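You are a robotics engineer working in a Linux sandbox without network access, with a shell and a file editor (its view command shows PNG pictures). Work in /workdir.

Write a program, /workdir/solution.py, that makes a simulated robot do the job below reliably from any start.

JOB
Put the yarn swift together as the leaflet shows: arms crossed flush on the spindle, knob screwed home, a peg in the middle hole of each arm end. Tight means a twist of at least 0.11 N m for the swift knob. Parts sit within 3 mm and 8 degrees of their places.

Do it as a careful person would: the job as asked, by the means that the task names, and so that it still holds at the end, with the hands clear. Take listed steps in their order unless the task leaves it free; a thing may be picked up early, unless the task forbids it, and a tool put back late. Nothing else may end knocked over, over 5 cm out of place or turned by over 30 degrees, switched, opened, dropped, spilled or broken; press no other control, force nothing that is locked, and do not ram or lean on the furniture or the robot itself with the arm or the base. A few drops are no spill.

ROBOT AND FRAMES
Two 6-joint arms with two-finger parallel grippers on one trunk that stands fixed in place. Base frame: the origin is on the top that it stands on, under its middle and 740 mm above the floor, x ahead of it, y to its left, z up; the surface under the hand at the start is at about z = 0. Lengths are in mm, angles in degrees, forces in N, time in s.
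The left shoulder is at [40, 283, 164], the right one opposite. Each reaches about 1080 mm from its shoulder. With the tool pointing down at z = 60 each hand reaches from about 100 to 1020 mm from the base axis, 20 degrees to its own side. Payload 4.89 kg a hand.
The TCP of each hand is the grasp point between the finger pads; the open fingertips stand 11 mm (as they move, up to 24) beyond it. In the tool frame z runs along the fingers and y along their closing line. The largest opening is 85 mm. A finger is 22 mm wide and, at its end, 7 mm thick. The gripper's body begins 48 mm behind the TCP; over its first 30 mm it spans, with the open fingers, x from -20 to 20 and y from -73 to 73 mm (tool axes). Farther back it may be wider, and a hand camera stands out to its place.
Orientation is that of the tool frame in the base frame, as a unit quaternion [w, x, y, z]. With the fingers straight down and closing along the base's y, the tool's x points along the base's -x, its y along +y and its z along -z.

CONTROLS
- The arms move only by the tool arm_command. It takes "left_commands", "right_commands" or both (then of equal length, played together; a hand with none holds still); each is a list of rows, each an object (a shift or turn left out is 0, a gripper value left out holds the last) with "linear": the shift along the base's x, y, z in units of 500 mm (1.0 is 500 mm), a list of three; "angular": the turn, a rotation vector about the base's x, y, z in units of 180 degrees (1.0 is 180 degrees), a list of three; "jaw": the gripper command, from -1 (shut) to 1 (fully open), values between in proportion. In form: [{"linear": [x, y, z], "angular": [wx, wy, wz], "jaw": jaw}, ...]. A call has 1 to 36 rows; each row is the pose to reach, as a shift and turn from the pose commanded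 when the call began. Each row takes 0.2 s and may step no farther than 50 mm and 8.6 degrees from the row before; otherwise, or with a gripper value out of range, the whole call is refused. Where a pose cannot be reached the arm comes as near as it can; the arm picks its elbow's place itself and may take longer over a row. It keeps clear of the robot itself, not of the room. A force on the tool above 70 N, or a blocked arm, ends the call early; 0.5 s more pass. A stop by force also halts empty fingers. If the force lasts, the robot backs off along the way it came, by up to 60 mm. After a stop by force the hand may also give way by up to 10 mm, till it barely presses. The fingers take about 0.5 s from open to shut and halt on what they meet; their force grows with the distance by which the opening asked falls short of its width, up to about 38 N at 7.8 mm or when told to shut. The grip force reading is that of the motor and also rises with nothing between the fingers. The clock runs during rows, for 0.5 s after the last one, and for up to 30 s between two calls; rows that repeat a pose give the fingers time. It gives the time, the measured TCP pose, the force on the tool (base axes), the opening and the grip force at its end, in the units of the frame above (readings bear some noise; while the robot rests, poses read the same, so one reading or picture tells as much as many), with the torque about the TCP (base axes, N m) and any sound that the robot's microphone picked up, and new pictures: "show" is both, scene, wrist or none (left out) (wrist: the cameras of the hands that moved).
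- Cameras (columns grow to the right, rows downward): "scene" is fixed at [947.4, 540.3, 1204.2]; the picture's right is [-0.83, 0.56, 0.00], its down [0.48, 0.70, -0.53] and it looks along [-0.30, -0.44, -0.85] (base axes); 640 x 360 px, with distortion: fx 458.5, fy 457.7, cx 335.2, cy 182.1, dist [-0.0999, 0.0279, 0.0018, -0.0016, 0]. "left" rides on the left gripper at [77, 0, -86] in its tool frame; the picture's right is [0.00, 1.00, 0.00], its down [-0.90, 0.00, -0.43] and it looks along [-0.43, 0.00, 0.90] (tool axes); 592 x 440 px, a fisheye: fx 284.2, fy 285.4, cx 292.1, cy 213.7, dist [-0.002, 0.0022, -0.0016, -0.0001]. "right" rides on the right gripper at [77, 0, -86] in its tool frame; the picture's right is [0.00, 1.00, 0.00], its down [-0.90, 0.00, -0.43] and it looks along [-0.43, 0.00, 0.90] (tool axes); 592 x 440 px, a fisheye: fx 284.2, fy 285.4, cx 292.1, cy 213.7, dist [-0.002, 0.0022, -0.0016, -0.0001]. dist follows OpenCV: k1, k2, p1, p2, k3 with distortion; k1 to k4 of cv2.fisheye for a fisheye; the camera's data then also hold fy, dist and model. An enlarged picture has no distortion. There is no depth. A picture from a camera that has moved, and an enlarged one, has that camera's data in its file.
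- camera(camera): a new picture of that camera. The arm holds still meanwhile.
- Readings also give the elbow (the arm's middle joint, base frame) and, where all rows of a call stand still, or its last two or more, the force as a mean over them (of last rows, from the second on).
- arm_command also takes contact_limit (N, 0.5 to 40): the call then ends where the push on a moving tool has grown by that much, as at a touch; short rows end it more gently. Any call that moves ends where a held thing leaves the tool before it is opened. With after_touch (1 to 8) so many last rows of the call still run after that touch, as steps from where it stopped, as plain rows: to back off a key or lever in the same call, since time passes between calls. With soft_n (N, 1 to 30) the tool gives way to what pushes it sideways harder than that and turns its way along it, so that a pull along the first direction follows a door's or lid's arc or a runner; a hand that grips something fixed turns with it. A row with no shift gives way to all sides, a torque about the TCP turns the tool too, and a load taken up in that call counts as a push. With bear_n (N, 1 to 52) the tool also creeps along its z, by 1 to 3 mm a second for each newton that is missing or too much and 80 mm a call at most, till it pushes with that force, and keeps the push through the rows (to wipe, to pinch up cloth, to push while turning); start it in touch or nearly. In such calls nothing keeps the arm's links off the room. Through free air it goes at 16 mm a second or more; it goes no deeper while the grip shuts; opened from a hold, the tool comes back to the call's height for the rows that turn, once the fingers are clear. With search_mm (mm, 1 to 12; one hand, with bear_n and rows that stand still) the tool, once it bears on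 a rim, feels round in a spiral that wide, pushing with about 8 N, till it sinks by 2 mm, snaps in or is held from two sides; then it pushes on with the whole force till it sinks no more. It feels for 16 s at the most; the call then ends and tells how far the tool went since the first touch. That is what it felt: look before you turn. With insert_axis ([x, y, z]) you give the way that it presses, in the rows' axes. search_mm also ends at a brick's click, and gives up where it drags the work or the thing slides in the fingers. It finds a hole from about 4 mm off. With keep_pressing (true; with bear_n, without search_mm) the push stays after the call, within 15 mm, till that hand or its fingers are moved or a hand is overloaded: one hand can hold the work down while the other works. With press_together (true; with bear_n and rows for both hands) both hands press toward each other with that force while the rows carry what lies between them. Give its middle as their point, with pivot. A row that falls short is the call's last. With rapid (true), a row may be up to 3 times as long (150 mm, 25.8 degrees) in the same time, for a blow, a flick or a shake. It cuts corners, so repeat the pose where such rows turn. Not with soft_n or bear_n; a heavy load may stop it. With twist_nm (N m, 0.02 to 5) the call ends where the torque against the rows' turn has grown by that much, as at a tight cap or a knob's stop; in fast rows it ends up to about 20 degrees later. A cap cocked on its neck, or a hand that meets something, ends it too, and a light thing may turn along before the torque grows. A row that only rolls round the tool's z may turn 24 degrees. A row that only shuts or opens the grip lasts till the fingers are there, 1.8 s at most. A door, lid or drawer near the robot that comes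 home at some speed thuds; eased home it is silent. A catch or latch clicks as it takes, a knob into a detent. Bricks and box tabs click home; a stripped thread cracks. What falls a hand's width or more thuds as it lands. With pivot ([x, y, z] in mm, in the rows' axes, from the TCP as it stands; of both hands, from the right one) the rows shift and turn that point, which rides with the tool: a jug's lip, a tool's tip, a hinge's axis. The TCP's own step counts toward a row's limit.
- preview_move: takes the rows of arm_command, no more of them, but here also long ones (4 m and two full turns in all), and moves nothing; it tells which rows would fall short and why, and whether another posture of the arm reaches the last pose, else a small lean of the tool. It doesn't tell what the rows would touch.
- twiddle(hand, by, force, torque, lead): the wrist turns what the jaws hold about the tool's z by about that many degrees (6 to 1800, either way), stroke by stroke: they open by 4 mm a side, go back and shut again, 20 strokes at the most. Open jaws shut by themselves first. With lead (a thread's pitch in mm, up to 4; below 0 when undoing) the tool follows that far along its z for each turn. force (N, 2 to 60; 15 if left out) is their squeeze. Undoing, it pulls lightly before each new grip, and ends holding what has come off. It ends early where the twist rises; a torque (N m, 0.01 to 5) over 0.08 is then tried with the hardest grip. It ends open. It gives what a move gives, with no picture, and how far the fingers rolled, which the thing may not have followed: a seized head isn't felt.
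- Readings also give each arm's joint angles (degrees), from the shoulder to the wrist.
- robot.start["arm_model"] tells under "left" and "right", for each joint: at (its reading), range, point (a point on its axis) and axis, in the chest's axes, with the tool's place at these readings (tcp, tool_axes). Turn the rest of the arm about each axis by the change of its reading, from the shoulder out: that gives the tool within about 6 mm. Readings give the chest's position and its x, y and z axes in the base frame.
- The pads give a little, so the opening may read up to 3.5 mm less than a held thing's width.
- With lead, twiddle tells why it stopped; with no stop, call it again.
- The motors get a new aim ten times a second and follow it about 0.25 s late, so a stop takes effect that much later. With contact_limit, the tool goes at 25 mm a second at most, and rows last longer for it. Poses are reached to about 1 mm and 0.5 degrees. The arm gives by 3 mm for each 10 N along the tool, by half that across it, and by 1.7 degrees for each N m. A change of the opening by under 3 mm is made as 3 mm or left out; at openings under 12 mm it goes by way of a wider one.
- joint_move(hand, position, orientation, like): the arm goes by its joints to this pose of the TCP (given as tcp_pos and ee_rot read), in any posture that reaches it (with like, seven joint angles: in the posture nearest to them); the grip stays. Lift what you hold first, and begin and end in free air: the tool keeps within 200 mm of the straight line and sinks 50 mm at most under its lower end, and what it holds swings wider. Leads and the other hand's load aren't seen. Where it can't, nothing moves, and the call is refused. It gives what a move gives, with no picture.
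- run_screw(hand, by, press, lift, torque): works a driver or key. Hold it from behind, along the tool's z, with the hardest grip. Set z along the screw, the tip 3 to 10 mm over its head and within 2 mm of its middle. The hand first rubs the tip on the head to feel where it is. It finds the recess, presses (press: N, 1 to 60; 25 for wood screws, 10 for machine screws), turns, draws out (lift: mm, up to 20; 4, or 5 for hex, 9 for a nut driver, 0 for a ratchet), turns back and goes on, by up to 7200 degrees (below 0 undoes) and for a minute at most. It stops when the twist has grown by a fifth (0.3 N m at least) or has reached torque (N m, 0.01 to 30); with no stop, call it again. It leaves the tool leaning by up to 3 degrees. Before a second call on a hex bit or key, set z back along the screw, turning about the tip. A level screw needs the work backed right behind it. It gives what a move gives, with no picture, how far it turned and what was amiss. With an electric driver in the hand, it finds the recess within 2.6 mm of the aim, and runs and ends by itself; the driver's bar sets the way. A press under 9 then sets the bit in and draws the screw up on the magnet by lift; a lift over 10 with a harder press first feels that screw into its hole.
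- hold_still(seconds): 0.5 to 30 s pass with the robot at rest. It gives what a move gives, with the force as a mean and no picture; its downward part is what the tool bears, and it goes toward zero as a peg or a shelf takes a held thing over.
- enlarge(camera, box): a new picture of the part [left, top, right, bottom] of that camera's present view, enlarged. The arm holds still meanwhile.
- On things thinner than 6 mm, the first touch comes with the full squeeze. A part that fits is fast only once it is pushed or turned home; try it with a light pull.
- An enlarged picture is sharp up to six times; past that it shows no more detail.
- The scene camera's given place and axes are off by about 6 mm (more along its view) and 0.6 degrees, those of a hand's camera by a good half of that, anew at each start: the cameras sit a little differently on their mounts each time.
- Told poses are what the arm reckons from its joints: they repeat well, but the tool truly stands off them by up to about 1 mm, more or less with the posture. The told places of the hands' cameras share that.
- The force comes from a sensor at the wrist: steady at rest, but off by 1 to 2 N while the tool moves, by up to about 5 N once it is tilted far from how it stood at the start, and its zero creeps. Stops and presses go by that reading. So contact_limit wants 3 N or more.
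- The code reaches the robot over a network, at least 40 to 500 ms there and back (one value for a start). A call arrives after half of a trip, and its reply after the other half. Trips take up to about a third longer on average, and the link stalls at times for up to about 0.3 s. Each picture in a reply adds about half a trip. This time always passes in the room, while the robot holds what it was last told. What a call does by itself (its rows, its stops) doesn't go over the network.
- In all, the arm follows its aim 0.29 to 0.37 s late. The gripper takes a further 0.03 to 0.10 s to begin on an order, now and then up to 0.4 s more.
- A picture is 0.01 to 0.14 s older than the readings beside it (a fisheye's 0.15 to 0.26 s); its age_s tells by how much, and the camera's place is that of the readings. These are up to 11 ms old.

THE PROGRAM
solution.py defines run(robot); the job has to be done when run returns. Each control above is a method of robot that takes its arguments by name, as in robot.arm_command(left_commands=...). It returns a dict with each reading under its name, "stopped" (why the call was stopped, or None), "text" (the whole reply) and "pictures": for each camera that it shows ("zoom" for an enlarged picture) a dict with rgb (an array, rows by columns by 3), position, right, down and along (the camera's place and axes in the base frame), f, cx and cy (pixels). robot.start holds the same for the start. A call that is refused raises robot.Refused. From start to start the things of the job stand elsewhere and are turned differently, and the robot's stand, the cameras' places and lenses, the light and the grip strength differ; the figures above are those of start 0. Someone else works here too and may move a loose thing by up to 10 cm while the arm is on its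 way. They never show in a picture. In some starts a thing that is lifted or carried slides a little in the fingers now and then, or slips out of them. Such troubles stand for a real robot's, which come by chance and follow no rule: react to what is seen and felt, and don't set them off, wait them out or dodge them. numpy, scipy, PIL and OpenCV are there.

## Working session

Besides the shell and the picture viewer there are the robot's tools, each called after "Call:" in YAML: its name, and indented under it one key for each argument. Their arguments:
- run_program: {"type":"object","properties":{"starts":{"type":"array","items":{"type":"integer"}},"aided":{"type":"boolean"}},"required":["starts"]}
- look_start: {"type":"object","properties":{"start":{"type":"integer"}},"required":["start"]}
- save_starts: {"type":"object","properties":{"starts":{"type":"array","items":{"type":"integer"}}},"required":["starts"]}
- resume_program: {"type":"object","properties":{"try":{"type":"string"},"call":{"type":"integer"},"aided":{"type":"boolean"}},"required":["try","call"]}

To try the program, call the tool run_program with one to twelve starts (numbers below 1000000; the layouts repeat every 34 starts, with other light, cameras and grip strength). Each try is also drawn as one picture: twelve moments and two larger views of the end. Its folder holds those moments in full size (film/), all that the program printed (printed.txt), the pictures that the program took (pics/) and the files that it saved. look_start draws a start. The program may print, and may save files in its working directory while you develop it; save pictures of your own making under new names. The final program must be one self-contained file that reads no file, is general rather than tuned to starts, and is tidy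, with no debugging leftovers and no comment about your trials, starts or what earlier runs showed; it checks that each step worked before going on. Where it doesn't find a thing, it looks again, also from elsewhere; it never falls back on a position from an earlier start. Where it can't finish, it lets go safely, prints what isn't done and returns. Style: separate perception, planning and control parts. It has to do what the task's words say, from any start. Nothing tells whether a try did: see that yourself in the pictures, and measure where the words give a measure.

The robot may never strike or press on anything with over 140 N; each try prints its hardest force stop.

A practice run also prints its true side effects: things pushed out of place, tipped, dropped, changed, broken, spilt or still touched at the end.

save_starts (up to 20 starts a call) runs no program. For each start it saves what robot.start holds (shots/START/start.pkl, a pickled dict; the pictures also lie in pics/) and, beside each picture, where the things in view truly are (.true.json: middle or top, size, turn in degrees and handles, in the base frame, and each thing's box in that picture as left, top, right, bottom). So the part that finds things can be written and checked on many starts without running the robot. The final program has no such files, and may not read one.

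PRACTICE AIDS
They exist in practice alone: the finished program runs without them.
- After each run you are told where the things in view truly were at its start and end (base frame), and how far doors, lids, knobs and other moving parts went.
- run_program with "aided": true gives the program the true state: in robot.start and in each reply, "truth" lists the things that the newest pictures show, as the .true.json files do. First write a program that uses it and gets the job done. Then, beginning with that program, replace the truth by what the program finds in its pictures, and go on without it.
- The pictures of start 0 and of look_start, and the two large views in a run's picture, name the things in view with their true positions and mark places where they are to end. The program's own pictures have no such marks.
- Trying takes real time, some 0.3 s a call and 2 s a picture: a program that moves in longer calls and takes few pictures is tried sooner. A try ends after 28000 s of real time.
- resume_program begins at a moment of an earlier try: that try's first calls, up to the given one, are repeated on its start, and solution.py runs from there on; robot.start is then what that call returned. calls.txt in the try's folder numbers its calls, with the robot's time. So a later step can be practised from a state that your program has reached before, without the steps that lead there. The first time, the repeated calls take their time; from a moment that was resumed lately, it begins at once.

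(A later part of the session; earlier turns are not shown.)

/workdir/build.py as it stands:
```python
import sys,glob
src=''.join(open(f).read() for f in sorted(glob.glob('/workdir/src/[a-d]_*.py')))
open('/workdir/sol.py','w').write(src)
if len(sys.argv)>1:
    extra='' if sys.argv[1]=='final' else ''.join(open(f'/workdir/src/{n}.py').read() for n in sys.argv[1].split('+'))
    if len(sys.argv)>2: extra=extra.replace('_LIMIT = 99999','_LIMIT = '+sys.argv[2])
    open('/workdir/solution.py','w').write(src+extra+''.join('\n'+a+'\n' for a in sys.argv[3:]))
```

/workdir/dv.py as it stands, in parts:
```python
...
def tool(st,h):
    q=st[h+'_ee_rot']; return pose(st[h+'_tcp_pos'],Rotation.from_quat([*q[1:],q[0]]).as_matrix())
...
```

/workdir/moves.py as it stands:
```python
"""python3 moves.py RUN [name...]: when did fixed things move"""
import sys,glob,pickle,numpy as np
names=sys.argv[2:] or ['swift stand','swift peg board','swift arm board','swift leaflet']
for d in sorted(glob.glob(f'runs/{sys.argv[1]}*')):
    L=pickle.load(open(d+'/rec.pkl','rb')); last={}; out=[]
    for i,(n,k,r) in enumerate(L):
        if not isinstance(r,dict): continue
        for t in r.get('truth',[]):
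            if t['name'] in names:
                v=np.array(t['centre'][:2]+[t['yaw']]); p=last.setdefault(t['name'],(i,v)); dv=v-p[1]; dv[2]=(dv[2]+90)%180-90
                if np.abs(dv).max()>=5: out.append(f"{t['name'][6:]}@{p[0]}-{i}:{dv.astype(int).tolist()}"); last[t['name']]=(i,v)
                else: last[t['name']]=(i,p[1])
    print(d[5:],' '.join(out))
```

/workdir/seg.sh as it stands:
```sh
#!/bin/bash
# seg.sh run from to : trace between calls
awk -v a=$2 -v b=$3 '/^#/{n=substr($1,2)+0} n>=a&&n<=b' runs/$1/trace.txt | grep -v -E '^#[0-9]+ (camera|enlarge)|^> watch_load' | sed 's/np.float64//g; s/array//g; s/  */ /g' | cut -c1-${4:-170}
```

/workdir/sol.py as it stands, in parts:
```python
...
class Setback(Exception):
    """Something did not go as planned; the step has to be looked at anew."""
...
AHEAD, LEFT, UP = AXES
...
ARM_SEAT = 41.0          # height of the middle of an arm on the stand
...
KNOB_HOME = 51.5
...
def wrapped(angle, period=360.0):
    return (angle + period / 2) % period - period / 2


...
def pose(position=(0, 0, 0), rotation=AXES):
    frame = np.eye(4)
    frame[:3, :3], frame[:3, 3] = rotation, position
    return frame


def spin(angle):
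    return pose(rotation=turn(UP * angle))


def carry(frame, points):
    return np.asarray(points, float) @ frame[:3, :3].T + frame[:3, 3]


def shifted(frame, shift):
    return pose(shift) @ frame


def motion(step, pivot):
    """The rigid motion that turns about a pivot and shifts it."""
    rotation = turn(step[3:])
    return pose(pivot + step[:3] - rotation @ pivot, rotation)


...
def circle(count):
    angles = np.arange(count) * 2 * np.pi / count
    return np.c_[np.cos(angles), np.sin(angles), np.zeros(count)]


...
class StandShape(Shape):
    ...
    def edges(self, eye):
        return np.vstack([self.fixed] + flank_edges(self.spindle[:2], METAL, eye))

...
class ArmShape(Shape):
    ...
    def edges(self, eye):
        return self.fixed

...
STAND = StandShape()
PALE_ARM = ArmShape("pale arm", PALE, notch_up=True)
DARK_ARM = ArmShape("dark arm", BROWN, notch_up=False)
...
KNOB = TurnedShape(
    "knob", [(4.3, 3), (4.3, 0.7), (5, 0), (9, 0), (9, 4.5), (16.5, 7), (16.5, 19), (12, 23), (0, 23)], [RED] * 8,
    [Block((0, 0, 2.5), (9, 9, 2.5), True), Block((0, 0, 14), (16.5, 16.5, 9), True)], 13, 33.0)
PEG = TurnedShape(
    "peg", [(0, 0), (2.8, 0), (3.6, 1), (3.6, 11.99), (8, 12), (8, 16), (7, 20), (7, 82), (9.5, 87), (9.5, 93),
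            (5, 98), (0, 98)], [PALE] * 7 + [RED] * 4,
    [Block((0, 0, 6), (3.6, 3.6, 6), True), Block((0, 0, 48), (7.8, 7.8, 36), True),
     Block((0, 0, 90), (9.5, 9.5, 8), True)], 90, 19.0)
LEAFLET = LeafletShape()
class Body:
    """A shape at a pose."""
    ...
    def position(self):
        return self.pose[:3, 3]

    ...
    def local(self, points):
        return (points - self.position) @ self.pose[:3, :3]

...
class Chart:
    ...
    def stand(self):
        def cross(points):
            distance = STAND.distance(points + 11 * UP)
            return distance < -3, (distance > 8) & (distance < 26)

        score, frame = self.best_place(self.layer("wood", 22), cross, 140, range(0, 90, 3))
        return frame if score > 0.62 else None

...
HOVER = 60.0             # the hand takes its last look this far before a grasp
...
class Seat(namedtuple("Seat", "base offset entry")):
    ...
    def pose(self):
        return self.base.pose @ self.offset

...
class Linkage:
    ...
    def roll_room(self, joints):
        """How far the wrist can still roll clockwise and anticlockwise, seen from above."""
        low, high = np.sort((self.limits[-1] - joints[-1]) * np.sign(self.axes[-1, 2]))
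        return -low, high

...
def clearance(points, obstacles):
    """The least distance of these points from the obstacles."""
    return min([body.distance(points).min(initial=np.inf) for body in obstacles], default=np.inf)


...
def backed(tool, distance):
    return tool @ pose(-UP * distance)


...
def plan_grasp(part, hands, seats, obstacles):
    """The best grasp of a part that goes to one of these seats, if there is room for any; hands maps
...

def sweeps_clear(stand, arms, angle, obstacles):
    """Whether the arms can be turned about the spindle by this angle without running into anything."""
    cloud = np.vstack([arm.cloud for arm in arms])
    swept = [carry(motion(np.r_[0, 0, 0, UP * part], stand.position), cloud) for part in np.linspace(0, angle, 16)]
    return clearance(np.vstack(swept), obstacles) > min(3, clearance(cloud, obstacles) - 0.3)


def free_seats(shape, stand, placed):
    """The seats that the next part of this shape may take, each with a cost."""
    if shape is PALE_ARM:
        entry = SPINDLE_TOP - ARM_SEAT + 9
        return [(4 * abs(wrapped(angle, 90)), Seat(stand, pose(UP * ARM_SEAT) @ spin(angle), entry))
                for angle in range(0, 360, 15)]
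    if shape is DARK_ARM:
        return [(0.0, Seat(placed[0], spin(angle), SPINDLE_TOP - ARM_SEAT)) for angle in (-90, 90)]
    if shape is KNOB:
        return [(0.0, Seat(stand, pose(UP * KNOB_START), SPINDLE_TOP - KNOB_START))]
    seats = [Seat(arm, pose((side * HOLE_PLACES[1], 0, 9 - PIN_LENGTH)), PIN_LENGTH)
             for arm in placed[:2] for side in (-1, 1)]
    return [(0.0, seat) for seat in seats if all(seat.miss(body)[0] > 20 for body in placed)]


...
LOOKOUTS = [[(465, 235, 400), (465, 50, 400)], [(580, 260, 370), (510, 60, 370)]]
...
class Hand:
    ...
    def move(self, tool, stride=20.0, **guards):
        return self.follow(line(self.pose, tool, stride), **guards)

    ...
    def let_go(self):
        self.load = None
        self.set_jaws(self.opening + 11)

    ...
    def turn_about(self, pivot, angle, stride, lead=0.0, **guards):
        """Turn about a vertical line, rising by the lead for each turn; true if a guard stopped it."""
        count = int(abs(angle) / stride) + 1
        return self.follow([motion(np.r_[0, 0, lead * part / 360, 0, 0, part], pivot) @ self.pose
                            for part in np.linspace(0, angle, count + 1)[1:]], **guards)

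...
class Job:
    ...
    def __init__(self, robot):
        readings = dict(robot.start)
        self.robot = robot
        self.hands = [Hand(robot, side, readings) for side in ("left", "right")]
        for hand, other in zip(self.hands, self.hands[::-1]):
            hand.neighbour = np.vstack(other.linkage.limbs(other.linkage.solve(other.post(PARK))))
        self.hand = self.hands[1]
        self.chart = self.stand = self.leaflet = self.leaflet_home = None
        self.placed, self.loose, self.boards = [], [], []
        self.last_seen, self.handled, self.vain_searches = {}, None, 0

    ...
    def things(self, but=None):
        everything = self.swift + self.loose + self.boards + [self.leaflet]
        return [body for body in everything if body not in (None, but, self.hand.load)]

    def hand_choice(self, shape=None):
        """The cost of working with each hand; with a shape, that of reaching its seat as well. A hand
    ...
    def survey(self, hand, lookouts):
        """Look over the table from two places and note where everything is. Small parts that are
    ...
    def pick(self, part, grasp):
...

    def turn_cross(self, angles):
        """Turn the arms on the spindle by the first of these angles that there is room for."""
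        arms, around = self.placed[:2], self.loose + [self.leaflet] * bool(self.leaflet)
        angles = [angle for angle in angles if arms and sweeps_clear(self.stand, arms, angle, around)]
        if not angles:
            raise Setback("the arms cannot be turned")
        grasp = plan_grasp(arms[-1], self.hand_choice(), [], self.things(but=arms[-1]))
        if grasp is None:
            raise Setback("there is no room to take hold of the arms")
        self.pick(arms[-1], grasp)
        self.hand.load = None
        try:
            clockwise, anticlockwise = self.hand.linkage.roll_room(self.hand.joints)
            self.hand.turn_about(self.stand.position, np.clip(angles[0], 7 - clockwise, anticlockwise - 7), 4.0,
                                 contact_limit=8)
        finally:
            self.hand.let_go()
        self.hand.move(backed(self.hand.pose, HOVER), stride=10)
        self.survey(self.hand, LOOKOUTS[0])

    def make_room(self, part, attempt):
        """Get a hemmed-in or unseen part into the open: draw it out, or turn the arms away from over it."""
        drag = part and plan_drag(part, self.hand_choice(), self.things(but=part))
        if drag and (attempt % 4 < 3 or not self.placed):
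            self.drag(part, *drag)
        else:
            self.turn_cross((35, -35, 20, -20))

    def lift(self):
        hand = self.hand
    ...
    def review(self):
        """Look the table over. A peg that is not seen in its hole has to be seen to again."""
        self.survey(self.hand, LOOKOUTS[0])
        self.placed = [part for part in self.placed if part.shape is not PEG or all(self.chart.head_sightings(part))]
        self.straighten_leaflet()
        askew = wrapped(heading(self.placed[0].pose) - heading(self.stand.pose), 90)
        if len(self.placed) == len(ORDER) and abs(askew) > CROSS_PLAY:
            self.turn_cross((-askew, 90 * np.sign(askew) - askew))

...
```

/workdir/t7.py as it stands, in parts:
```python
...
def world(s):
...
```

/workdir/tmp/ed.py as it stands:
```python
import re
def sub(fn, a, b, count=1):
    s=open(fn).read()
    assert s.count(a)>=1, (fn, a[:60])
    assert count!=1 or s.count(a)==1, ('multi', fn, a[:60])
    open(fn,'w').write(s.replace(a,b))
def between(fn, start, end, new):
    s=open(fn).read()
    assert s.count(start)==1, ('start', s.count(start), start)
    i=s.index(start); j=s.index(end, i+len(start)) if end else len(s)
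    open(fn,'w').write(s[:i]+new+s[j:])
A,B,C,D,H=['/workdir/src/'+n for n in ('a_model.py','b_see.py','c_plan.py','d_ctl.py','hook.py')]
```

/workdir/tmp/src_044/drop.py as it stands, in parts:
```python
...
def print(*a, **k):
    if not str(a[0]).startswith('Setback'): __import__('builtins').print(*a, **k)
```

```bash
cd /workdir/tmp && cat > e45.py <<'E'
from ed import *
between(C, "def sweeps_clear(", "def free_seats(", '''def plan_turn(stand, arms, angles, slides, obstacles):
    """The first of these angles by which the arms can be turned about the spindle without running into
    anything, and the shift, of one of these lengths, by which the swift has to be slid beforehand."""
    cloud = np.vstack([arm.cloud for arm in arms])

    def room(angle, shift):
        swept = [carry(motion(np.r_[shift, UP * part], stand.position), cloud) for part in np.linspace(0, angle, 16)]
        return clearance(np.vstack(swept + [stand.cloud + shift]), obstacles)

    least = min(5, room(0, 0 * UP) - 0.3)
    for slide, angle in product(slides, angles):
        shift = max(circle(8) * slide, key=partial(room, angle))
        if room(angle, shift) > least:
            return angle, shift
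    raise Setback("there is no room to turn the arms")


''')
between(D, "    def turn_cross(", "    def make_room(", '''    def turn_cross(self, angles, slides=(0,)):
        """Turn the arms on the spindle by the first of these angles that there is room for. To gain
        that room, the swift may be slid by one of these lengths."""
        arms, around = self.placed[:2], [body for body in self.things() if body not in self.swift]
        angle, shift = plan_turn(self.stand, arms, angles, slides, around)
        grasp = plan_grasp(arms[-1], self.hand_choice(), [], self.things(but=arms[-1]))
        if grasp is None:
            raise Setback("there is no room to take hold of the arms")
        self.pick(arms[-1], grasp)
        hand, hand.load = self.hand, None
        try:
            if shift.any() and hand.move(shifted(hand.pose, shift), stride=3, contact_limit=14):
                raise Setback("the swift does not slide")
            clockwise, anticlockwise = hand.linkage.roll_room(hand.joints)
            hand.turn_about(self.stand.position + shift, np.clip(angle, 7 - clockwise, anticlockwise - 7), 4.0,
                            contact_limit=8)
        finally:
            hand.let_go()
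        hand.move(backed(hand.pose, HOVER), stride=10)
        self.survey(hand, LOOKOUTS[0])

''')
sub(D, "        hand, hand.load = self.hand, None\n", "        hand = self.hand\n        hand.load = None\n")
sub(D, """        else:
            self.turn_cross((35, -35, 20, -20))
""", """        elif self.placed:
            self.turn_cross((35, -35, 20, -20))
""")
sub(D, "self.turn_cross((-askew, 90 * np.sign(askew) - askew))", "self.turn_cross((-askew, 90 * np.sign(askew) - askew), (0, 15, 30))")
E
python3 e45.py && cd .. && python3 build.py && cat > t22.py <<'E'
from t7 import *
for s,(sx,sy,sh),arm,L in ((25,(467,-61,-1),164,(193,7,8)),(27,(471,-64,21),-143,(216,-107,2)),(28,(421,24,-116),-130,(176,-12,0)),(28,(400,24,0),45,(176,-12,0)),(28,(480,0,0),15,(176,-12,0))):
    J=world(s); J.stand=Body(STAND,pose((sx,sy,0))@spin(sh)); J.loose=[]
    J.leaflet=Body(LEAFLET,pose((*L[:2],0))@spin(L[2])@pose((96,0,0)))
    J.placed=[Body(PALE_ARM,pose((sx,sy,ARM_SEAT))@spin(arm)),Body(DARK_ARM,pose((sx,sy,ARM_SEAT))@spin(arm+90)),Body(KNOB,pose((sx,sy,KNOB_HOME)))]
    J.placed+=[Body(PEG,seat.pose) for _,seat in free_seats(PEG,J.stand,J.placed)]
    askew=wrapped(arm-sh,90); t=time.time()
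    around=[b for b in J.things() if b not in J.swift]
    try: print(s,askew,plan_turn(J.stand,J.placed[:2],(-askew,90*np.sign(askew)-askew),(0,15,30),around),round(time.time()-t,2))
    except Setback as e: print(e)
    g=plan_grasp(J.placed[1],J.hand_choice(),[],J.things(but=J.placed[1])); print('   ',g and (g.hand.side,J.placed[1].local(g.tool[:3,3]).round()))
E
python3 t22.py
```

```text
Traceback (most recent call last):
  File "/workdir/t22.py", line 9, in <module>
    try: print(s,askew,plan_turn(J.stand,J.placed[:2],(-askew,90*np.sign(askew)-askew),(0,15,30),around),round(time.time()-t,2))
                       ~~~~~~~~~^^^^^^^^^^^^^^^^^^^^^^^^^^^^^^^^^^^^^^^^^^^^^^^^^^^^^^^^^^^^^^^^^^^^^^^^
  File "/workdir/sol.py", line 1378, in plan_turn
    least = min(5, room(0, 0 * UP) - 0.3)
                   ~~~~^^^^^^^^^^^
  File "/workdir/sol.py", line 1376, in room
    return clearance(np.vstack(swept + [stand.cloud + shift]), obstacles)
                                        ^^^^^^^^^^^
  File "/workdir/sol.py", line 343, in cloud
    return carry(self.pose, self.shape.cloud)
                            ^^^^^^^^^^^^^^^^
AttributeError: 'StandShape' object has no attribute 'cloud'
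```

```bash
cd /workdir && sed -n 150,292p src/a_model.py
```

```text
        rows.append(edge_rows(centre + out * radius + UP * height, out * first[0] + UP * first[1],
                              out * second[0] + UP * second[1], colour, rounding))
    return rows


def flank_edges(profile, colours, eye):
    """The lines along which the flanks of a turned profile curve out of sight."""
    normals = profile_normals(profile)
    colours = np.broadcast_to(colours, len(normals))
    rows = []
    for start, end, (outward, upward), colour in zip(profile, profile[1:], normals, colours):
        if outward < 0.1:
            continue
        cosine = (start[0] - upward * (eye[2] - start[1]) / outward) / max(norm(eye[:2]), 1e-6)
        if abs(cosine) >= 1:
            continue
        count = int(norm(np.subtract(end, start)) / 1.6) + 1
        flank = np.linspace(start, end, 2 * count + 1)[1::2]
        for side in (-1, 1):
            angle = np.arctan2(eye[1], eye[0]) + side * np.arccos(cosine)
            out = np.array([np.cos(angle), np.sin(angle), 0])
            points = flank[:, :1] * out + flank[:, 1:] * UP
            normal, lean = out * outward + UP * upward, 0.1 * unit(eye - points)
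            rows.append(edge_rows(points, normal + lean, normal - lean, colour))
    return rows


Block = namedtuple("Block", "centre half round", defaults=[False])


class Shape:
    """A solid. Its blocks, boxes or upright cylinders, enclose it roughly; a passing hand keeps
    the berth from it."""
    colours = ()
    berth = 14.0

    def __init__(self, name, blocks):
        self.name = name
        self.blocks = [Block(np.array(b.centre, float), np.array(b.half, float), b.round) for b in blocks]

    def distance(self, points):
        nearest = np.inf
        for block in self.blocks:
            offset = np.abs(points - block.centre)
            x, y, z = np.moveaxis(offset - block.half, -1, 0)
            if block.round:
                x, y = np.hypot(offset[..., 0], offset[..., 1]) - block.half[0], -np.inf
            outside = np.sqrt(np.maximum(x, 0) ** 2 + np.maximum(y, 0) ** 2 + np.maximum(z, 0) ** 2)
            nearest = np.minimum(nearest, outside + np.minimum(np.maximum(np.maximum(x, y), z), 0))
        return nearest

    def meets(self, starts, directions):
        """Which of these rays run into a block."""
        hit = np.zeros(len(directions), bool)
        directions = np.where(np.abs(directions) < 1e-6, 1e-6, directions)
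        for block in self.blocks:
            middle = (block.centre - starts) / directions
            spread = (block.half - 0.4) / np.abs(directions)
            enters, leaves = (middle - spread).max(axis=1), (middle + spread).min(axis=1)
            if block.round:
                flat, offset = directions[:, :2], (block.centre - starts)[..., :2]
                closest = dot(offset, flat) / dot(flat, flat)
                room = block.half[0] ** 2 - dot(offset, offset) + closest * dot(offset, flat)
                chord = np.sqrt(np.maximum(room, 0) / dot(flat, flat))
                enters, leaves = np.maximum(enters, closest - chord), np.minimum(leaves, closest + chord)
            hit |= leaves > np.maximum(enters, 0.5)
        return hit


class StandShape(Shape):
    colours = (PALE, BROWN)
    spindle = [(4, 33), (4, 59), (4, 61), (3, SPINDLE_TOP), (0, SPINDLE_TOP)]

    def __init__(self):
        super().__init__("stand", [Block((0, 0, 11), (110, 22, 11)), Block((0, 0, 11), (22, 110, 11)),
                                   Block((0, 0, 27), (30, 30, 5), True), Block((0, 0, 47), (4, 4, 15), True)])
        rows = ring_edges([(27.9, 22), (27.9, 29.9), (0, 29.9)], BROWN, rounding=2.0)
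        rows += ring_edges([(0, 22.2), (29.9, 22.2), (29.9, 30)], BROWN) + ring_edges(self.spindle[2:], METAL)
        for foot in self.blocks[:2]:
            edges = np.vstack(box_edges(foot.centre, foot.half, 3.0, PALE, rounded=True))
            rows.append(edges[(norm(edges[:, :2], axis=1) > 33) & (edges[:, 2] > 6)])
        self.fixed = np.vstack(rows)

    def edges(self, eye):
        return np.vstack([self.fixed] + flank_edges(self.spindle[:2], METAL, eye))

    def inside(self, points):
        return self.distance(points) < -0.9


class ArmShape(Shape):
    """An arm about its middle, x along it, the peg holes upward."""
    width = 28.0
    middle = np.zeros(3)

    def __init__(self, name, colour, notch_up):
        level = -4.5 if notch_up else 4.5
        super().__init__(name, [Block((-97.15, 0, 0), (82.85, 14, 9)), Block((97.15, 0, 0), (82.85, 14, 9)),
                                Block((0, 0, level), (14.3, 14, 4.5))])
        self.colours, self.notch_up = (colour,), notch_up
        rows = [row for block in self.blocks for row in box_edges(block.centre, block.half, 0.8, colour)]
        rows += ring_edges([(6, 4.5), (5.4, 4.5), (4.4, 3.5), (4.4, -3.5), (5.4, -4.5), (6, -4.5)], colour, UP * level)
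        for side, place in product((-1, 1), HOLE_PLACES):
            rows += ring_edges([(6, 9), (4.8, 9), (3.8, 8), (3.8, 0)], colour, AHEAD * side * place)
        self.fixed = np.vstack(rows)
        self.cloud = np.array(list(product(np.linspace(-180, 180, 49), (-14, 0, 14), (-9, 9))))

    def edges(self, eye):
        return self.fixed

    def inside(self, points):
        x, y, z = np.abs(points[..., 0]), np.abs(points[..., 1]), points[..., 2]
        notch = (x < 15.2) & (z > -0.9 if self.notch_up else z < 0.9)
        holes = (np.hypot(x, y) < 5.6) | ((z > 0) & (np.hypot(np.abs(np.abs(x - 135) - 15) - 15, y) < 5))
        return (x < 179.2) & (y < 13.9) & (np.abs(z) < 8.9) & (y + np.abs(z) < 22) & ~notch & ~holes


class TurnedShape(Shape):
    """A knob or a peg: a profile turned about z, its foot at the origin."""

    def __init__(self, name, profile, colours, blocks, grip_height, width):
        super().__init__(name, blocks)
        self.profile, self.segment_colours = np.array(profile, float), colours
        self.colours, self.middle, self.width = tuple(set(colours)), UP * grip_height, width
        self.fixed = np.vstack(ring_edges(self.profile, colours))
        self.bore = self.profile[0, 0]
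        self.outer = self.profile[np.argmin(self.profile[:, 1]):]
        heights = np.union1d(self.outer[:, 1], np.arange(0, self.outer[-1, 1], 8))
        self.cloud = np.vstack([circle(12) * self.radius(height) + UP * height for height in heights])

    def radius(self, heights):
        return np.interp(heights, self.outer[1:-1, 1], self.outer[1:-1, 0])

    def edges(self, eye):
        return np.vstack([self.fixed] + flank_edges(self.profile, self.segment_colours, eye))

    def inside(self, points):
        radius, height = np.hypot(points[..., 0], points[..., 1]), points[..., 2]
        bore = (radius < self.bore * 1.25) & (height < 3)
        return (radius < self.radius(height) - 0.15) & (height > 0.1) & (height < self.outer[-1, 1] - 0.1) & ~bore


class LeafletShape(Shape):
```

```bash
cd /workdir/tmp && python3 - <<'E'
from ed import *
sub(A, """            rows.append(edges[(norm(edges[:, :2], axis=1) > 33) & (edges[:, 2] > 6)])
        self.fixed = np.vstack(rows)
""", """            rows.append(edges[(norm(edges[:, :2], axis=1) > 33) & (edges[:, 2] > 6)])
        self.fixed = np.vstack(rows)
        self.cloud = self.fixed[::3, :3]
""")
E
cd .. && python3 build.py && python3 t22.py && python3 -c "
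from sol import *
print(STAND.cloud.shape, STAND.cloud.min(0), STAND.cloud.max(0))"
```

```text
25 -15.0 (15.0, array([15.,  0.,  0.])) 0.05
    ('right', array([-31.,   0.,  19.]))
27 16.0 (-16.0, array([15.,  0.,  0.])) 0.05
    ('right', array([31.,  0., 19.]))
28 -14.0 (14.0, array([15.,  0.,  0.])) 0.03
    ('right', array([31., -0., 19.]))
there is no room to turn the arms
    ('right', array([-31.,  -0.,  19.]))
28 15.0 (-15.0, array([0., 0., 0.])) 0.01
    ('right', array([31.,  0., 19.]))
(157, 3) [-107.         -107.            8.66666667] [107. 107.  62.]
```

```bash
cd /workdir && cat > src/askew.py <<'E'

# ---- development: mount the cross askew, and slide the swift before turning it back ----
_free_seats = free_seats
def free_seats(shape, stand, placed):
    seats = _free_seats(shape, stand, placed)
    return [(cost - 60, seat) for cost, seat in seats if cost > 1] if shape is PALE_ARM else seats
_plan_turn = plan_turn
def plan_turn(stand, arms, angles, slides, obstacles):
    result = _plan_turn(stand, arms, angles, slides[int(stand.position[0] / 7) % 3:] or slides, obstacles)
    print('TURN', round(result[0], 1), result[1].round())
    return result
E
python3 build.py hook+askew 1100
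```

```text
(no output)
```

Call:
run_program:
  starts: [3017,3019,3020,25,30,9,14,3]
  aided: true

```text
start 3017: the program ran to its end; ended at 802 s after 380 calls; force stops 0; side effects: none; picture: runs/045_start3017/film.png
truly, at the start (base frame, mm): swift stand middle [466.0, -62.0, 31.0], turned -1.0 degrees; pale arm middle [476.0, -316.0, 27.0], turned 172.0 degrees; dark arm middle [485.0, -386.0, 27.0], turned 172.0 degrees; swift peg middle [456.0, 217.0, 55.0], turned 91.0 degrees; swift peg middle [454.0, 297.0, 55.0], turned 91.0 degrees; swift peg middle [531.0, 219.0, 55.0], turned 91.0 degrees; swift peg middle [530.0, 299.0, 55.0], turned 91.0 degrees; swift knob middle [594.0, 229.0, 30.0], turned 135.0 degrees; swift peg board middle [530.0, 259.0, 9.0], turned 91.0 degrees; swift arm board middle [490.0, -352.0, 9.0], turned 82.0 degrees
truly, at the end (base frame, mm): swift stand middle [465.0, -57.0, 31.0], turned -12.0 degrees; pale arm middle [466.0, -56.0, 41.0], turned 168.0 degrees; dark arm middle [466.0, -56.0, 41.0], turned -101.0 degrees; swift peg middle [440.0, -188.0, 87.0], turned 89.0 degrees; swift peg middle [491.0, 75.0, 87.0], turned 80.0 degrees; swift peg middle [335.0, -27.0, 87.0], turned 8.0 degrees; swift peg middle [596.0, -85.0, 87.0], turned 118.0 degrees; swift knob middle [465.0, -57.0, 63.0], turned -116.0 degrees
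TURN 15.2 [15.  0.  0.]
The swift is put together.
real 1279s cpu 109s calls 381

start 3019: the program ran to its end; ended at 807 s after 361 calls; force stops 0; side effects: none; picture: runs/045_start3019/film.png
truly, at the start (base frame, mm): swift stand middle [473.0, -66.0, 31.0], turned 21.0 degrees; pale arm middle [492.0, -363.0, 27.0], turned 175.0 degrees; dark arm middle [463.0, -435.0, 27.0], turned -180.0 degrees; swift peg middle [435.0, 145.0, 55.0], turned 101.0 degrees; swift peg middle [420.0, 223.0, 55.0], turned 101.0 degrees; swift peg middle [509.0, 158.0, 55.0], turned 101.0 degrees; swift peg middle [494.0, 237.0, 55.0], turned 101.0 degrees; swift knob middle [607.0, 225.0, 30.0], turned 78.0 degrees; swift peg board middle [501.0, 198.0, 9.0], turned 101.0 degrees; swift arm board middle [489.0, -398.0, 9.0], turned 85.0 degrees; swift leaflet middle [199.0, -94.0, 133.0], turned 88.0 degrees
truly, at the end (base frame, mm): swift stand middle [486.0, -67.0, 31.0], turned 21.0 degrees; pale arm middle [487.0, -67.0, 41.0], turned -158.0 degrees; dark arm middle [487.0, -67.0, 41.0], turned 110.0 degrees; swift peg middle [532.0, -193.0, 87.0], turned 131.0 degrees; swift peg middle [611.0, -17.0, 87.0], turned 53.0 degrees; swift peg middle [362.0, -117.0, 87.0], turned 52.0 degrees; swift peg middle [440.0, 58.0, 87.0], turned 121.0 degrees; swift knob middle [486.0, -67.0, 63.0], turned -121.0 degrees
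TURN -14.7 [15.  0.  0.]
The swift is put together.
real 1209s cpu 96s calls 362

start 3020: the program ran to its end; ended at 760 s after 378 calls; force stops 0; side effects: none; picture: runs/045_start3020/film.png
truly, at the start (base frame, mm): swift stand middle [483.0, -15.0, 31.0], turned -119.0 degrees; pale arm middle [490.0, -242.0, 27.0], turned -172.0 degrees; dark arm middle [500.0, -312.0, 27.0], turned -172.0 degrees; swift peg middle [448.0, 295.0, 55.0], turned 94.0 degrees; swift peg middle [442.0, 375.0, 55.0], turned 94.0 degrees; swift peg middle [523.0, 300.0, 55.0], turned 94.0 degrees; swift peg middle [517.0, 380.0, 55.0], turned 94.0 degrees; swift knob middle [598.0, 367.0, 30.0], turned 173.0 degrees; swift peg board middle [520.0, 340.0, 9.0], turned 94.0 degrees; swift arm board middle [495.0, -277.0, 9.0], turned 98.0 degrees; swift leaflet middle [179.0, -4.0, 133.0], turned 90.0 degrees
truly, at the end (base frame, mm): swift stand middle [480.0, 17.0, 31.0], turned -119.0 degrees; pale arm middle [480.0, 18.0, 41.0], turned -121.0 degrees; dark arm middle [480.0, 18.0, 41.0], turned 151.0 degrees; swift peg middle [412.0, -97.0, 87.0], turned 63.0 degrees; swift peg middle [548.0, 133.0, 87.0], turned 54.0 degrees; swift peg middle [364.0, 83.0, 87.0], turned 155.0 degrees; swift peg middle [597.0, -48.0, 87.0], turned 115.0 degrees; swift knob middle [480.0, 17.0, 63.0], turned -84.0 degrees
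TURN 15.3 [ 0. 30.  0.]
The swift is put together.
real 1173s cpu 111s calls 379

start 25: the program ran to its end; ended at 694 s after 359 calls; force stops 0; side effects: none; picture: runs/045_start25/film.png
truly, at the start (base frame, mm): swift stand middle [466.0, -62.0, 31.0], turned -1.0 degrees; pale arm middle [476.0, -316.0, 27.0], turned 172.0 degrees; dark arm middle [485.0, -386.0, 27.0], turned 172.0 degrees; swift peg middle [456.0, 217.0, 55.0], turned 91.0 degrees; swift peg middle [454.0, 297.0, 55.0], turned 91.0 degrees; swift peg middle [531.0, 219.0, 55.0], turned 91.0 degrees; swift peg middle [530.0, 299.0, 55.0], turned 91.0 degrees; swift knob middle [594.0, 229.0, 30.0], turned 135.0 degrees; swift peg board middle [530.0, 259.0, 9.0], turned 91.0 degrees; swift arm board middle [490.0, -352.0, 9.0], turned 82.0 degrees
truly, at the end (base frame, mm): swift stand middle [477.0, -60.0, 31.0], turned -1.0 degrees; pale arm middle [478.0, -60.0, 41.0], turned 177.0 degrees; dark arm middle [478.0, -60.0, 41.0], turned -91.0 degrees; swift peg middle [474.0, -194.0, 87.0], turned 93.0 degrees; swift peg middle [481.0, 74.0, 87.0], turned 89.0 degrees; swift peg middle [344.0, -53.0, 87.0], turned 15.0 degrees; swift peg middle [610.0, -66.0, 87.0], turned 48.0 degrees; swift knob middle [477.0, -60.0, 63.0], turned -106.0 degrees
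TURN 15.5 [15.  0.  0.]
The swift is put together.
real 1078s cpu 94s calls 360

start 30: the program ran to its end; ended at 995 s after 383 calls; force stops 0; side effects: none; picture: runs/045_start30/film.png
truly, at the start (base frame, mm): swift stand middle [496.0, 34.0, 31.0], turned -70.0 degrees; pale arm middle [500.0, -234.0, 25.0], turned -20.0 degrees; dark arm middle [494.0, -383.0, 27.0], turned -26.0 degrees; swift peg middle [437.0, 275.0, 55.0], turned 80.0 degrees; swift peg middle [451.0, 354.0, 55.0], turned 80.0 degrees; swift peg middle [511.0, 262.0, 55.0], turned 80.0 degrees; swift peg middle [525.0, 340.0, 55.0], turned 80.0 degrees; swift knob middle [627.0, 341.0, 30.0], turned -141.0 degrees; swift peg board middle [518.0, 301.0, 9.0], turned 80.0 degrees; swift leaflet middle [223.0, 137.0, 133.0], turned 94.0 degrees; swift arm board middle [495.0, -317.0, 9.0], turned 81.0 degrees
truly, at the end (base frame, mm): swift stand middle [505.0, 24.0, 31.0], turned -70.0 degrees; pale arm middle [506.0, 23.0, 41.0], turned 18.0 degrees; dark arm middle [506.0, 23.0, 41.0], turned -71.0 degrees; swift peg middle [633.0, 64.0, 87.0], turned 8.0 degrees; swift peg middle [462.0, 150.0, 87.0], turned 58.0 degrees; swift peg middle [550.0, -103.0, 87.0], turned 99.0 degrees; swift peg middle [378.0, -17.0, 87.0], turned -22.0 degrees; swift knob middle [505.0, 24.0, 63.0], turned 4.0 degrees
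TURN 14.3 [ 11. -11.   0.]
The swift is put together.
real 1364s cpu 158s calls 384

start 9: the program ran to its end; ended at 837 s after 374 calls; force stops 0; side effects: none; picture: runs/045_start9/film.png
truly, at the start (base frame, mm): swift stand middle [521.0, -69.0, 31.0], turned 9.0 degrees; pale arm middle [454.0, -389.0, 27.0], turned 176.0 degrees; dark arm middle [447.0, -477.0, 27.0], turned -177.0 degrees; swift peg middle [384.0, 141.0, 55.0], turned 104.0 degrees; swift peg middle [365.0, 219.0, 55.0], turned 104.0 degrees; swift peg middle [457.0, 159.0, 55.0], turned 104.0 degrees; swift peg middle [438.0, 237.0, 55.0], turned 104.0 degrees; swift knob middle [524.0, 165.0, 30.0], turned -73.0 degrees; swift leaflet middle [173.0, -110.0, 133.0], turned 90.0 degrees; swift peg board middle [447.0, 198.0, 9.0], turned 104.0 degrees; swift arm board middle [452.0, -424.0, 9.0], turned 86.0 degrees
truly, at the end (base frame, mm): swift stand middle [520.0, -98.0, 31.0], turned 7.0 degrees; pale arm middle [520.0, -99.0, 41.0], turned -170.0 degrees; dark arm middle [520.0, -99.0, 41.0], turned -79.0 degrees; swift peg middle [652.0, -76.0, 87.0], turned 43.0 degrees; swift peg middle [494.0, 33.0, 87.0], turned 125.0 degrees; swift peg middle [545.0, -230.0, 87.0], turned 125.0 degrees; swift peg middle [388.0, -121.0, 87.0], turned 24.0 degrees; swift knob middle [520.0, -98.0, 63.0], turned 9.0 degrees
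TURN 18.3 [ -0. -30.   0.]
The swift is put together.
real 1235s cpu 112s calls 375 ['0.0] the right upper arm leant on something, up to 6 N chest']

start 14: the program ran to its end; ended at 893 s after 367 calls; force stops 0; side effects: none; picture: runs/045_start14/film.png
truly, at the start (base frame, mm): swift stand middle [529.0, -97.0, 31.0], turned 127.0 degrees; pale arm middle [498.0, -328.0, 27.0], turned -174.0 degrees; dark arm middle [505.0, -398.0, 27.0], turned -174.0 degrees; swift peg middle [422.0, 195.0, 55.0], turned 92.0 degrees; swift peg middle [420.0, 275.0, 55.0], turned 92.0 degrees; swift peg middle [497.0, 198.0, 55.0], turned 92.0 degrees; swift peg middle [495.0, 278.0, 55.0], turned 92.0 degrees; swift knob middle [616.0, 209.0, 30.0], turned 81.0 degrees; swift peg board middle [496.0, 238.0, 9.0], turned 92.0 degrees; swift arm board middle [501.0, -363.0, 9.0], turned 96.0 degrees; swift leaflet middle [225.0, 81.0, 133.0], turned 87.0 degrees
truly, at the end (base frame, mm): swift stand middle [528.0, -98.0, 31.0], turned 127.0 degrees; pale arm middle [529.0, -98.0, 41.0], turned -146.0 degrees; dark arm middle [529.0, -98.0, 41.0], turned 126.0 degrees; swift peg middle [450.0, 10.0, 87.0], turned 138.0 degrees; swift peg middle [639.0, -23.0, 87.0], turned 156.0 degrees; swift peg middle [418.0, -173.0, 87.0], turned 56.0 degrees; swift peg middle [607.0, -207.0, 87.0], turned 78.0 degrees; swift knob middle [528.0, -98.0, 63.0], turned 157.0 degrees
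TURN 14.8 [0. 0. 0.]
The swift is put together.
real 1272s cpu 98s calls 368

start 3: the program ran to its end; ended at 822 s after 384 calls; force stops 0; side effects: none; picture: runs/045_start3/film.png
truly, at the start (base frame, mm): swift stand middle [529.0, -106.0, 31.0], turned -133.0 degrees; pale arm middle [493.0, -384.0, 27.0], turned -172.0 degrees; dark arm middle [502.0, -487.0, 27.0], turned -6.0 degrees; swift peg middle [428.0, 176.0, 55.0], turned 75.0 degrees; swift peg middle [448.0, 254.0, 55.0], turned 75.0 degrees; swift peg middle [500.0, 157.0, 55.0], turned 75.0 degrees; swift peg middle [521.0, 235.0, 55.0], turned 75.0 degrees; swift knob middle [635.0, 237.0, 30.0], turned 3.0 degrees; swift peg board middle [510.0, 196.0, 9.0], turned 75.0 degrees; swift arm board middle [498.0, -419.0, 9.0], turned 98.0 degrees; swift leaflet middle [175.0, -20.0, 133.0], turned 87.0 degrees
truly, at the end (base frame, mm): swift stand middle [528.0, -105.0, 31.0], turned -133.0 degrees; pale arm middle [528.0, -106.0, 41.0], turned -135.0 degrees; dark arm middle [528.0, -106.0, 41.0], turned -44.0 degrees; swift peg middle [431.0, -14.0, 87.0], turned 132.0 degrees; swift peg middle [625.0, -199.0, 87.0], turned 71.0 degrees; swift peg middle [434.0, -200.0, 87.0], turned 50.0 degrees; swift peg middle [623.0, -12.0, 87.0], turned 50.0 degrees; swift knob middle [528.0, -105.0, 63.0], turned 161.0 degrees
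TURN 14.3 [0. 0. 0.]
The swift is put together.
real 1184s cpu 105s calls 385
```

```bash
cd /workdir && python3 moves.py 045_start3017 2>&1 | tail -20; tail -32 runs/045_start3017/trace.txt | cut -c1-220
```

```text
045_start3017 stand@89-90:[-6, 0, -2] stand@131-132:[-5, -1, 0] stand@164-165:[-5, 3, -2] stand@188-189:[4, 2, -6] stand@371-372:[10, 2, -1]
  survey: stand [449 -58   0]; pale arm [449 -58  41]; dark arm [449 -58  41]; knob [449 -58  51]; peg [ 389 -179   38]; peg [328   2  38]; peg [509  63  38]; peg [ 570 -118   38]; board [528 256   0]; board [ 487 -347  
> straighten_leaflet 
  leaflet_drift: [-1.7  0. ]
> turn_cross 
  plan_grasp: left [435.2 -85.7  59.5] [array([-0.,  0.,  0.]), np.float64(-116.0)] direct True
> pick dark arm
#365 t767.1 l n22 [435.6, -85.9, 120.1] j6=-75.6 F[0.79, -0.33, 0.28] T[0.0, 0.12, 0.04] w44.4 g0.1 
#366 enlarge
  fit: standx8 [450.47 -56.24  -0.01] h-11.3 t[0. 0.] o0.91 e0.79 n416
#367 t769.3 l n3 [436.4, -83.6, 107.4] j6=-75.8 F[0.71, -0.44, 0.25] T[0.06, 0.14, 0.04] w44.4 g0.1 
#368 t772.2 l n11 [437.0, -84.1, 62.4] j6=-75.1 F[0.32, -0.34, 0.12] T[0.03, 0.03, 0.05] w44.4 g0.1 
#369 enlarge
  fit: standx8 [450.79 -56.06  -0.02] h-11.3 t[ 0. -0.] o0.87 e0.91 n388
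#370 t774.2 l n3 [436.8, -84.0, 59.2] j6=-75.8 F[0.53, -0.41, 0.32] T[0.03, 0.1, 0.06] w44.4 g0.1 
#371 t775.8 l n3 [436.8, -84.0, 59.5] j6=-75.8 F[0.42, -0.47, 1.12] T[0.07, 0.14, 0.03] w28.0 g22.8 
#372 t778.0 l n8 [450.4, -84.7, 59.5] j6=-76.4 F[-4.29, 0.02, 1.26] T[0.05, 0.08, 0.16] w28.0 g22.9 
#373 t780.0 l n6 [459.1, -87.1, 59.6] j6=-61.6 F[-2.47, -0.84, 0.16] T[0.09, 0.04, 0.1] w28.0 g23.1 
#374 t781.5 l n3 [460.2, -87.0, 59.5] j6=-61.7 F[-0.11, -0.45, 0.07] T[0.04, 0.07, 0.03] w39.2 g0.1 
#375 t783.8 l n8 [459.9, -86.5, 119.6] j6=-61.7 F[0.5, -0.3, -0.16] T[0.04, 0.11, 0.01] w39.2 g0.0 
> survey 
#376 t788.3 l n19 [464.7, 49.9, 400.0] j6=28.3 F[0.43, -0.35, 0.14] T[0.08, 0.11, 0.02] w39.2 g0.2 
#377 camera
#378 t791.0 l n9 [464.7, 234.6, 399.6] j6=7.1 F[0.64, 0.0, -0.06] T[0.14, 0.11, 0.03] w39.2 g0.0 
#379 camera
  fit: pale armx7 [459.99 -56.13  41.  ] h-13.2 t[-0. -0.] o0.67 e0.73 n3491
  fit: standx1 [460. -56.   0.] h-9.3 t[0. 0.] o0.53 e0.93 n155
  fit: standx8 [462.9  -58.58  -0.  ] h-7.2 t[ 0. -0.] o0.83 e0.86 n3649
  fit: pale armx7 [462.89 -58.72  41.  ] h-11.1 t[ 0. -0.] o0.87 e0.87 n3495
  fit: standx1 [462.9  -58.58  -0.  ] h-11.8 t[ 0. -0.] o0.73 e0.97 n165
  fit: standx8 [462.92 -58.61  -0.01] h-11.8 t[ 0. -0.] o0.86 e0.87 n3660
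  survey: stand [463 -59   0]; pale arm [463 -59  41]; dark arm [463 -59  41]; knob [463 -59  51]; peg [ 437 -191   38]; peg [330 -33  38]; peg [489  74  38]; peg [595 -85  38]; board [526 256   0]; board [ 487 -347    0
#380 t802.3 l n12 [330.6, 244.9, 649.9] j6=8.4 F[-0.12, -0.5, 0.41] T[0.11, 0.09, 0.02] w39.2 g0.1 
```

```bash
cd /workdir && ./seg.sh 045_start3017 80 92 200; echo ......; ./seg.sh 045_start3017 124 134 200; echo ......; ./seg.sh 045_start3017 158 167 200; echo ......; ./seg.sh 045_start3017 184 191 200
```

```text
 fit: standx2 [465.59 -62.31 0.09] h-0.9 t[0. 0.] o0.94 e0.89 n473
> align 
 fit: dark armx1 [464.61 -62.39 89.66] h74.1 t[ 0. -0.4] o0.93 e0.94 n362
 fit: dark armx1 [464.61 -62.39 89.65] h74.1 t[ 0. -0.4] o0.94 e0.94 n362
 fit: dark armx1 [464.6 -62.37 89.63] h74.1 t[-0. -0.4] o0.93 e0.95 n366
 watch_load: [-31.66 0.12 -19.07] h-0.1 t[-0.3 0.1]
 fit: standx2 [465.56 -62.27 0.07] h-0.9 t[0. 0.] o0.97 e0.92 n653
#83 t152.0 r n5 [474.5, -31.9, 86.0] j6=-44.9 F[0.07, -0.62, -0.98] T[0.13, 0.01, 0.03] w28.0 g23.2 
 fit: dark armx1 [465.71 -62.11 66.72] h74.0 t[-0. 0.3] o0.96 e0.94 n355
 fit: dark armx1 [465.72 -62.1 66.7 ] h74.0 t[0. 0.3] o0.96 e0.95 n355
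 fit: dark armx1 [465.72 -62.11 66.74] h74.0 t[0. 0.3] o0.96 e0.95 n355
 watch_load: [-31.49 -0.02 -19.21] h-0.0 t[-0.3 0.2]
 fit: standx2 [465.57 -62.26 -0.19] h-0.9 t[0. 0.] o0.93 e0.88 n584
> drive 
#86 t157.4 r n17 [474.8, -31.4, 73.6] j6=-44.7 F[-0.35, -0.26, 3.43] T[-0.05, 0.16, -0.04] w28.0 g22.5 
#87 t159.9 r n9 [474.4, -32.2, 66.9] j6=-44.8 F[-0.56, -0.5, 3.84] T[-0.08, 0.02, 0.01] w28.0 g22.8 
#88 t176.8 r n9 [472.6, -32.0, 65.8] j6=-43.9 F[0.08, -0.92, 5.83] T[0.03, -0.09, 0.06] w28.0 g22.5 ['the right tool went : [-1.8, 0.1, -1.0]']
#89 t193.7 r n9 [470.4, -31.5, 62.9] j6=-44.1 F[0.04, -0.04, 5.68] T[0.13, 0.03, -0.04] w28.0 g22.8 ['the right tool went : [-2.3, 0.5, -2.9]']
 drive: False miss [4.32 2.79 0.28]
#90 t196.0 r n8 [468.7, -33.1, 83.2] j6=-43.3 F[-0.14, -0.52, -1.27] T[0.11, -0.04, 0.01] w28.0 g22.5 
> align 
 fit: dark armx1 [461.66 -58.57 64.64] h73.2 t[-5.9 2.2] o0.80 e0.57 n445
 fit: dark armx1 [459.3 -66.94 64.63] h73.7 t[-2.7 1.3] o0.72 e0.38 n444
 fit: dark armx1 [458.53 -66.08 63.61] h73.0 t[-2.4 1.1] o0.80 e0.30 n442
 watch_load: [-26.49 -1. -18.44] h0.4 t[-0.2 6.6]
 fit: standx2 [459.33 -62.11 -0.04] h-2.8 t[0. 0.1] o0.93 e0.87 n567
......
 fit: knobx1 [454.21 -64.24 79.41] h115.4 t[-0.2 -0.4] o0.82 e0.94 n152
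 fit: knobx1 [454.2 -64.21 79.39] h115.4 t[-0.1 -0.4] o0.82 e0.94 n152
 fit: knobx1 [454.18 -64.19 79.36] h115.4 t[-0.1 -0.4] o0.82 e0.94 n152
 watch_load: [ -0.29 0.2 -31.49] h-0.2 t[-0.1 0.4]
 fit: standx3 [455. -63.09 0.02] h-4.7 t[-0. -0.] o0.85 e0.79 n294
 fit: pale armx2 [454.98 -63.21 41.02] h-17.2 t[-0. -0.] o0.83 e0.77 n251
 fit: standx1 [455. -63.09 0.02] h-3.3 t[-0. -0.] o0.79 e0.89 n43
 fit: standx3 [454.98 -63.09 0.03] h-3.3 t[-0. -0.] o0.85 e0.79 n294
#125 t276.7 l n4 [454.7, -63.1, 97.8] j6=155.2 F[0.45, -0.32, 0.84] T[0.04, 0.11, 0.01] w32.5 g22.2 
 fit: knobx1 [454.41 -63.37 66.58] h116.6 t[ 0.2 -0.1] o0.77 e0.94 n154
 fit: knobx1 [454.4 -63.34 66.55] h116.6 t[ 0.3 -0.1] o0.77 e0.94 n154
 fit: knobx1 [454.41 -63.36 66.57] h116.6 t[ 0.3 -0.1] o0.77 e0.94 n154
 watch_load: [ -0.44 0.37 -31.24] h-0.2 t[-0.2 0.5]
 fit: standx3 [454.81 -63.22 -0. ] h-3.3 t[-0. -0.] o0.82 e0.87 n244
 fit: pale armx2 [454.78 -63.34 41. ] h-17.2 t[-0. -0.] o0.77 e0.86 n208
 fit: standx1 [454.81 -63.22 -0. ] h-3.4 t[-0. -0.] o0.77 e0.79 n36
 fit: standx3 [454.79 -63.21 -0. ] h-3.4 t[-0. -0.] o0.82 e0.87 n244
> drive 
#127 t281.1 l n11 [454.6, -63.2, 91.0] j6=155.2 F[0.42, -0.21, 0.84] T[-0.01, 0.14, 0.04] w32.5 g23.0 
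#128 t283.6 l n9 [454.9, -63.0, 90.1] j6=155.2 F[0.18, 0.59, 3.16] T[-0.02, 0.16, 0.03] w32.5 g22.3 
 drive: True miss [ 0.19 -0.14 0.28]
> run_down 
#129 t284.9 l n3 [454.7, -63.1, 89.2] j6=155.2 F[0.53, -0.01, 2.7] T[-0.03, 0.12, 0.03] w32.5 g17.7 
#130 t286.2 l n3 [454.7, -63.1, 89.1] j6=155.2 F[0.37, 0.06, 3.66] T[-0.02, 0.1, 0.04] w32.5 g17.6 
#131 t290.9 l n20 [454.6, -62.9, 88.3] j6=8.6 F[2.5, 1.9, 4.3] T[0.05, 0.1, 0.03] w32.5 g17.5 
#132 t295.6 l n20 [454.5, -63.8, 87.7] j6=-138.6 F[0.4, 0.0, 0.7] T[0.04, 0.03, 0.03] w32.5 g17.8 
#133 t297.5 l n6 [454.0, -63.4, 87.6] j6=-168.1 F[0.79, -0.32, 0.99] T[-0.03, 0.04, 0.02] w32.5 g17.8 
> regrip_knob knob
#134 t299.0 l n3 [454.0, -63.4, 87.6] j6=-168.1 F[0.4, -0.02, 0.79] T[-0.01, 0.04, 0.0] w43.8 g0.0 
......
#158 t373.5 l n20 [451.0, -61.3, 84.2] j6=130.6 F[0.3, -0.5, 0.3] T[0.06, 0.07, 0.0] w43.8 g0.2 
#159 t375.6 l n7 [450.8, -62.2, 84.2] j6=167.9 F[0.46, -0.37, 0.6] T[0.04, 0.11, 0.01] w43.8 g0.1 
 fit: knobx1 [450.32 -60.78 53.87] h-158.8 t[0.7 1. ] o0.62 e0.92 n169
 fit: knobx1 [450.33 -60.79 53.87] h-158.8 t[0.7 1. ] o0.62 e0.92 n169
 fit: knobx1 [450.32 -60.78 53.87] h-158.8 t[0.7 1. ] o0.62 e0.92 n169
#161 t377.5 l n3 [450.7, -60.9, 85.2] j6=167.6 F[0.45, -0.26, 0.35] T[0.02, 0.06, 0.0] w43.8 g0.0 
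#162 t379.2 l n3 [450.7, -61.0, 85.1] j6=167.4 F[0.32, -0.36, 0.48] T[0.05, 0.03, -0.01] w32.9 g18.2 
#163 t380.5 l n3 [450.7, -61.0, 85.1] j6=167.4 F[-0.14, 0.14, 3.03] T[0.05, 0.04, 0.0] w32.9 g18.0 
#164 t387.6 l n20 [450.5, -61.7, 84.2] j6=18.8 F[2.5, -2.4, 2.5] T[0.04, 0.08, 0.04] w32.9 g17.5 
#165 t392.3 l n20 [449.3, -59.7, 83.8] j6=-131.1 F[0.3, -0.7, 0.4] T[0.1, 0.07, 0.02] w32.5 g16.7 
#166 t394.4 l n7 [450.5, -60.0, 83.6] j6=-167.9 F[-1.96, 1.84, 1.91] T[0.02, 0.12, 0.02] w32.5 g17.1 
> regrip_knob knob
#167 t396.0 l n3 [451.4, -60.7, 83.6] j6=-168.0 F[0.2, -0.07, 0.77] T[0.06, 0.07, 0.01] w43.8 g0.1 
......
#184 t444.8 l n3 [451.0, -58.2, 81.1] j6=167.9 F[0.55, -0.34, 0.7] T[0.1, 0.06, 0.01] w32.9 g18.0 
#185 t446.1 l n3 [451.0, -58.2, 81.1] j6=168.0 F[0.25, -0.65, 0.76] T[0.12, 0.09, 0.02] w32.9 g17.2 
#186 t447.4 l n3 [451.0, -58.2, 81.1] j6=167.9 F[-0.18, 0.02, 3.12] T[0.11, 0.08, -0.01] w32.9 g17.8 
#187 t454.5 l n20 [450.6, -59.2, 80.1] j6=18.9 F[2.9, -2.9, 2.7] T[-0.03, 0.09, 0.05] w32.5 g17.8 
#188 t459.2 l n20 [448.6, -56.8, 79.8] j6=-130.8 F[-3.2, -0.3, 2.2] T[0.02, 0.1, 0.03] w32.5 g17.3 
#189 t461.2 l n7 [452.3, -57.5, 79.3] j6=-168.5 F[-2.39, 2.45, 1.33] T[-0.03, 0.03, 0.02] w32.5 g17.1 
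> regrip_knob knob
#190 t463.2 l n3 [452.3, -57.5, 79.3] j6=-168.6 F[0.08, -0.06, 0.48] T[-0.01, 0.03, 0.01] w44.1 g0.0 
#191 t467.9 l n20 [451.8, -58.3, 79.1] j6=-18.5 F[0.5, -0.3, 0.8] T[0.05, 0.09, 0.02] w44.1 g0.0 
```

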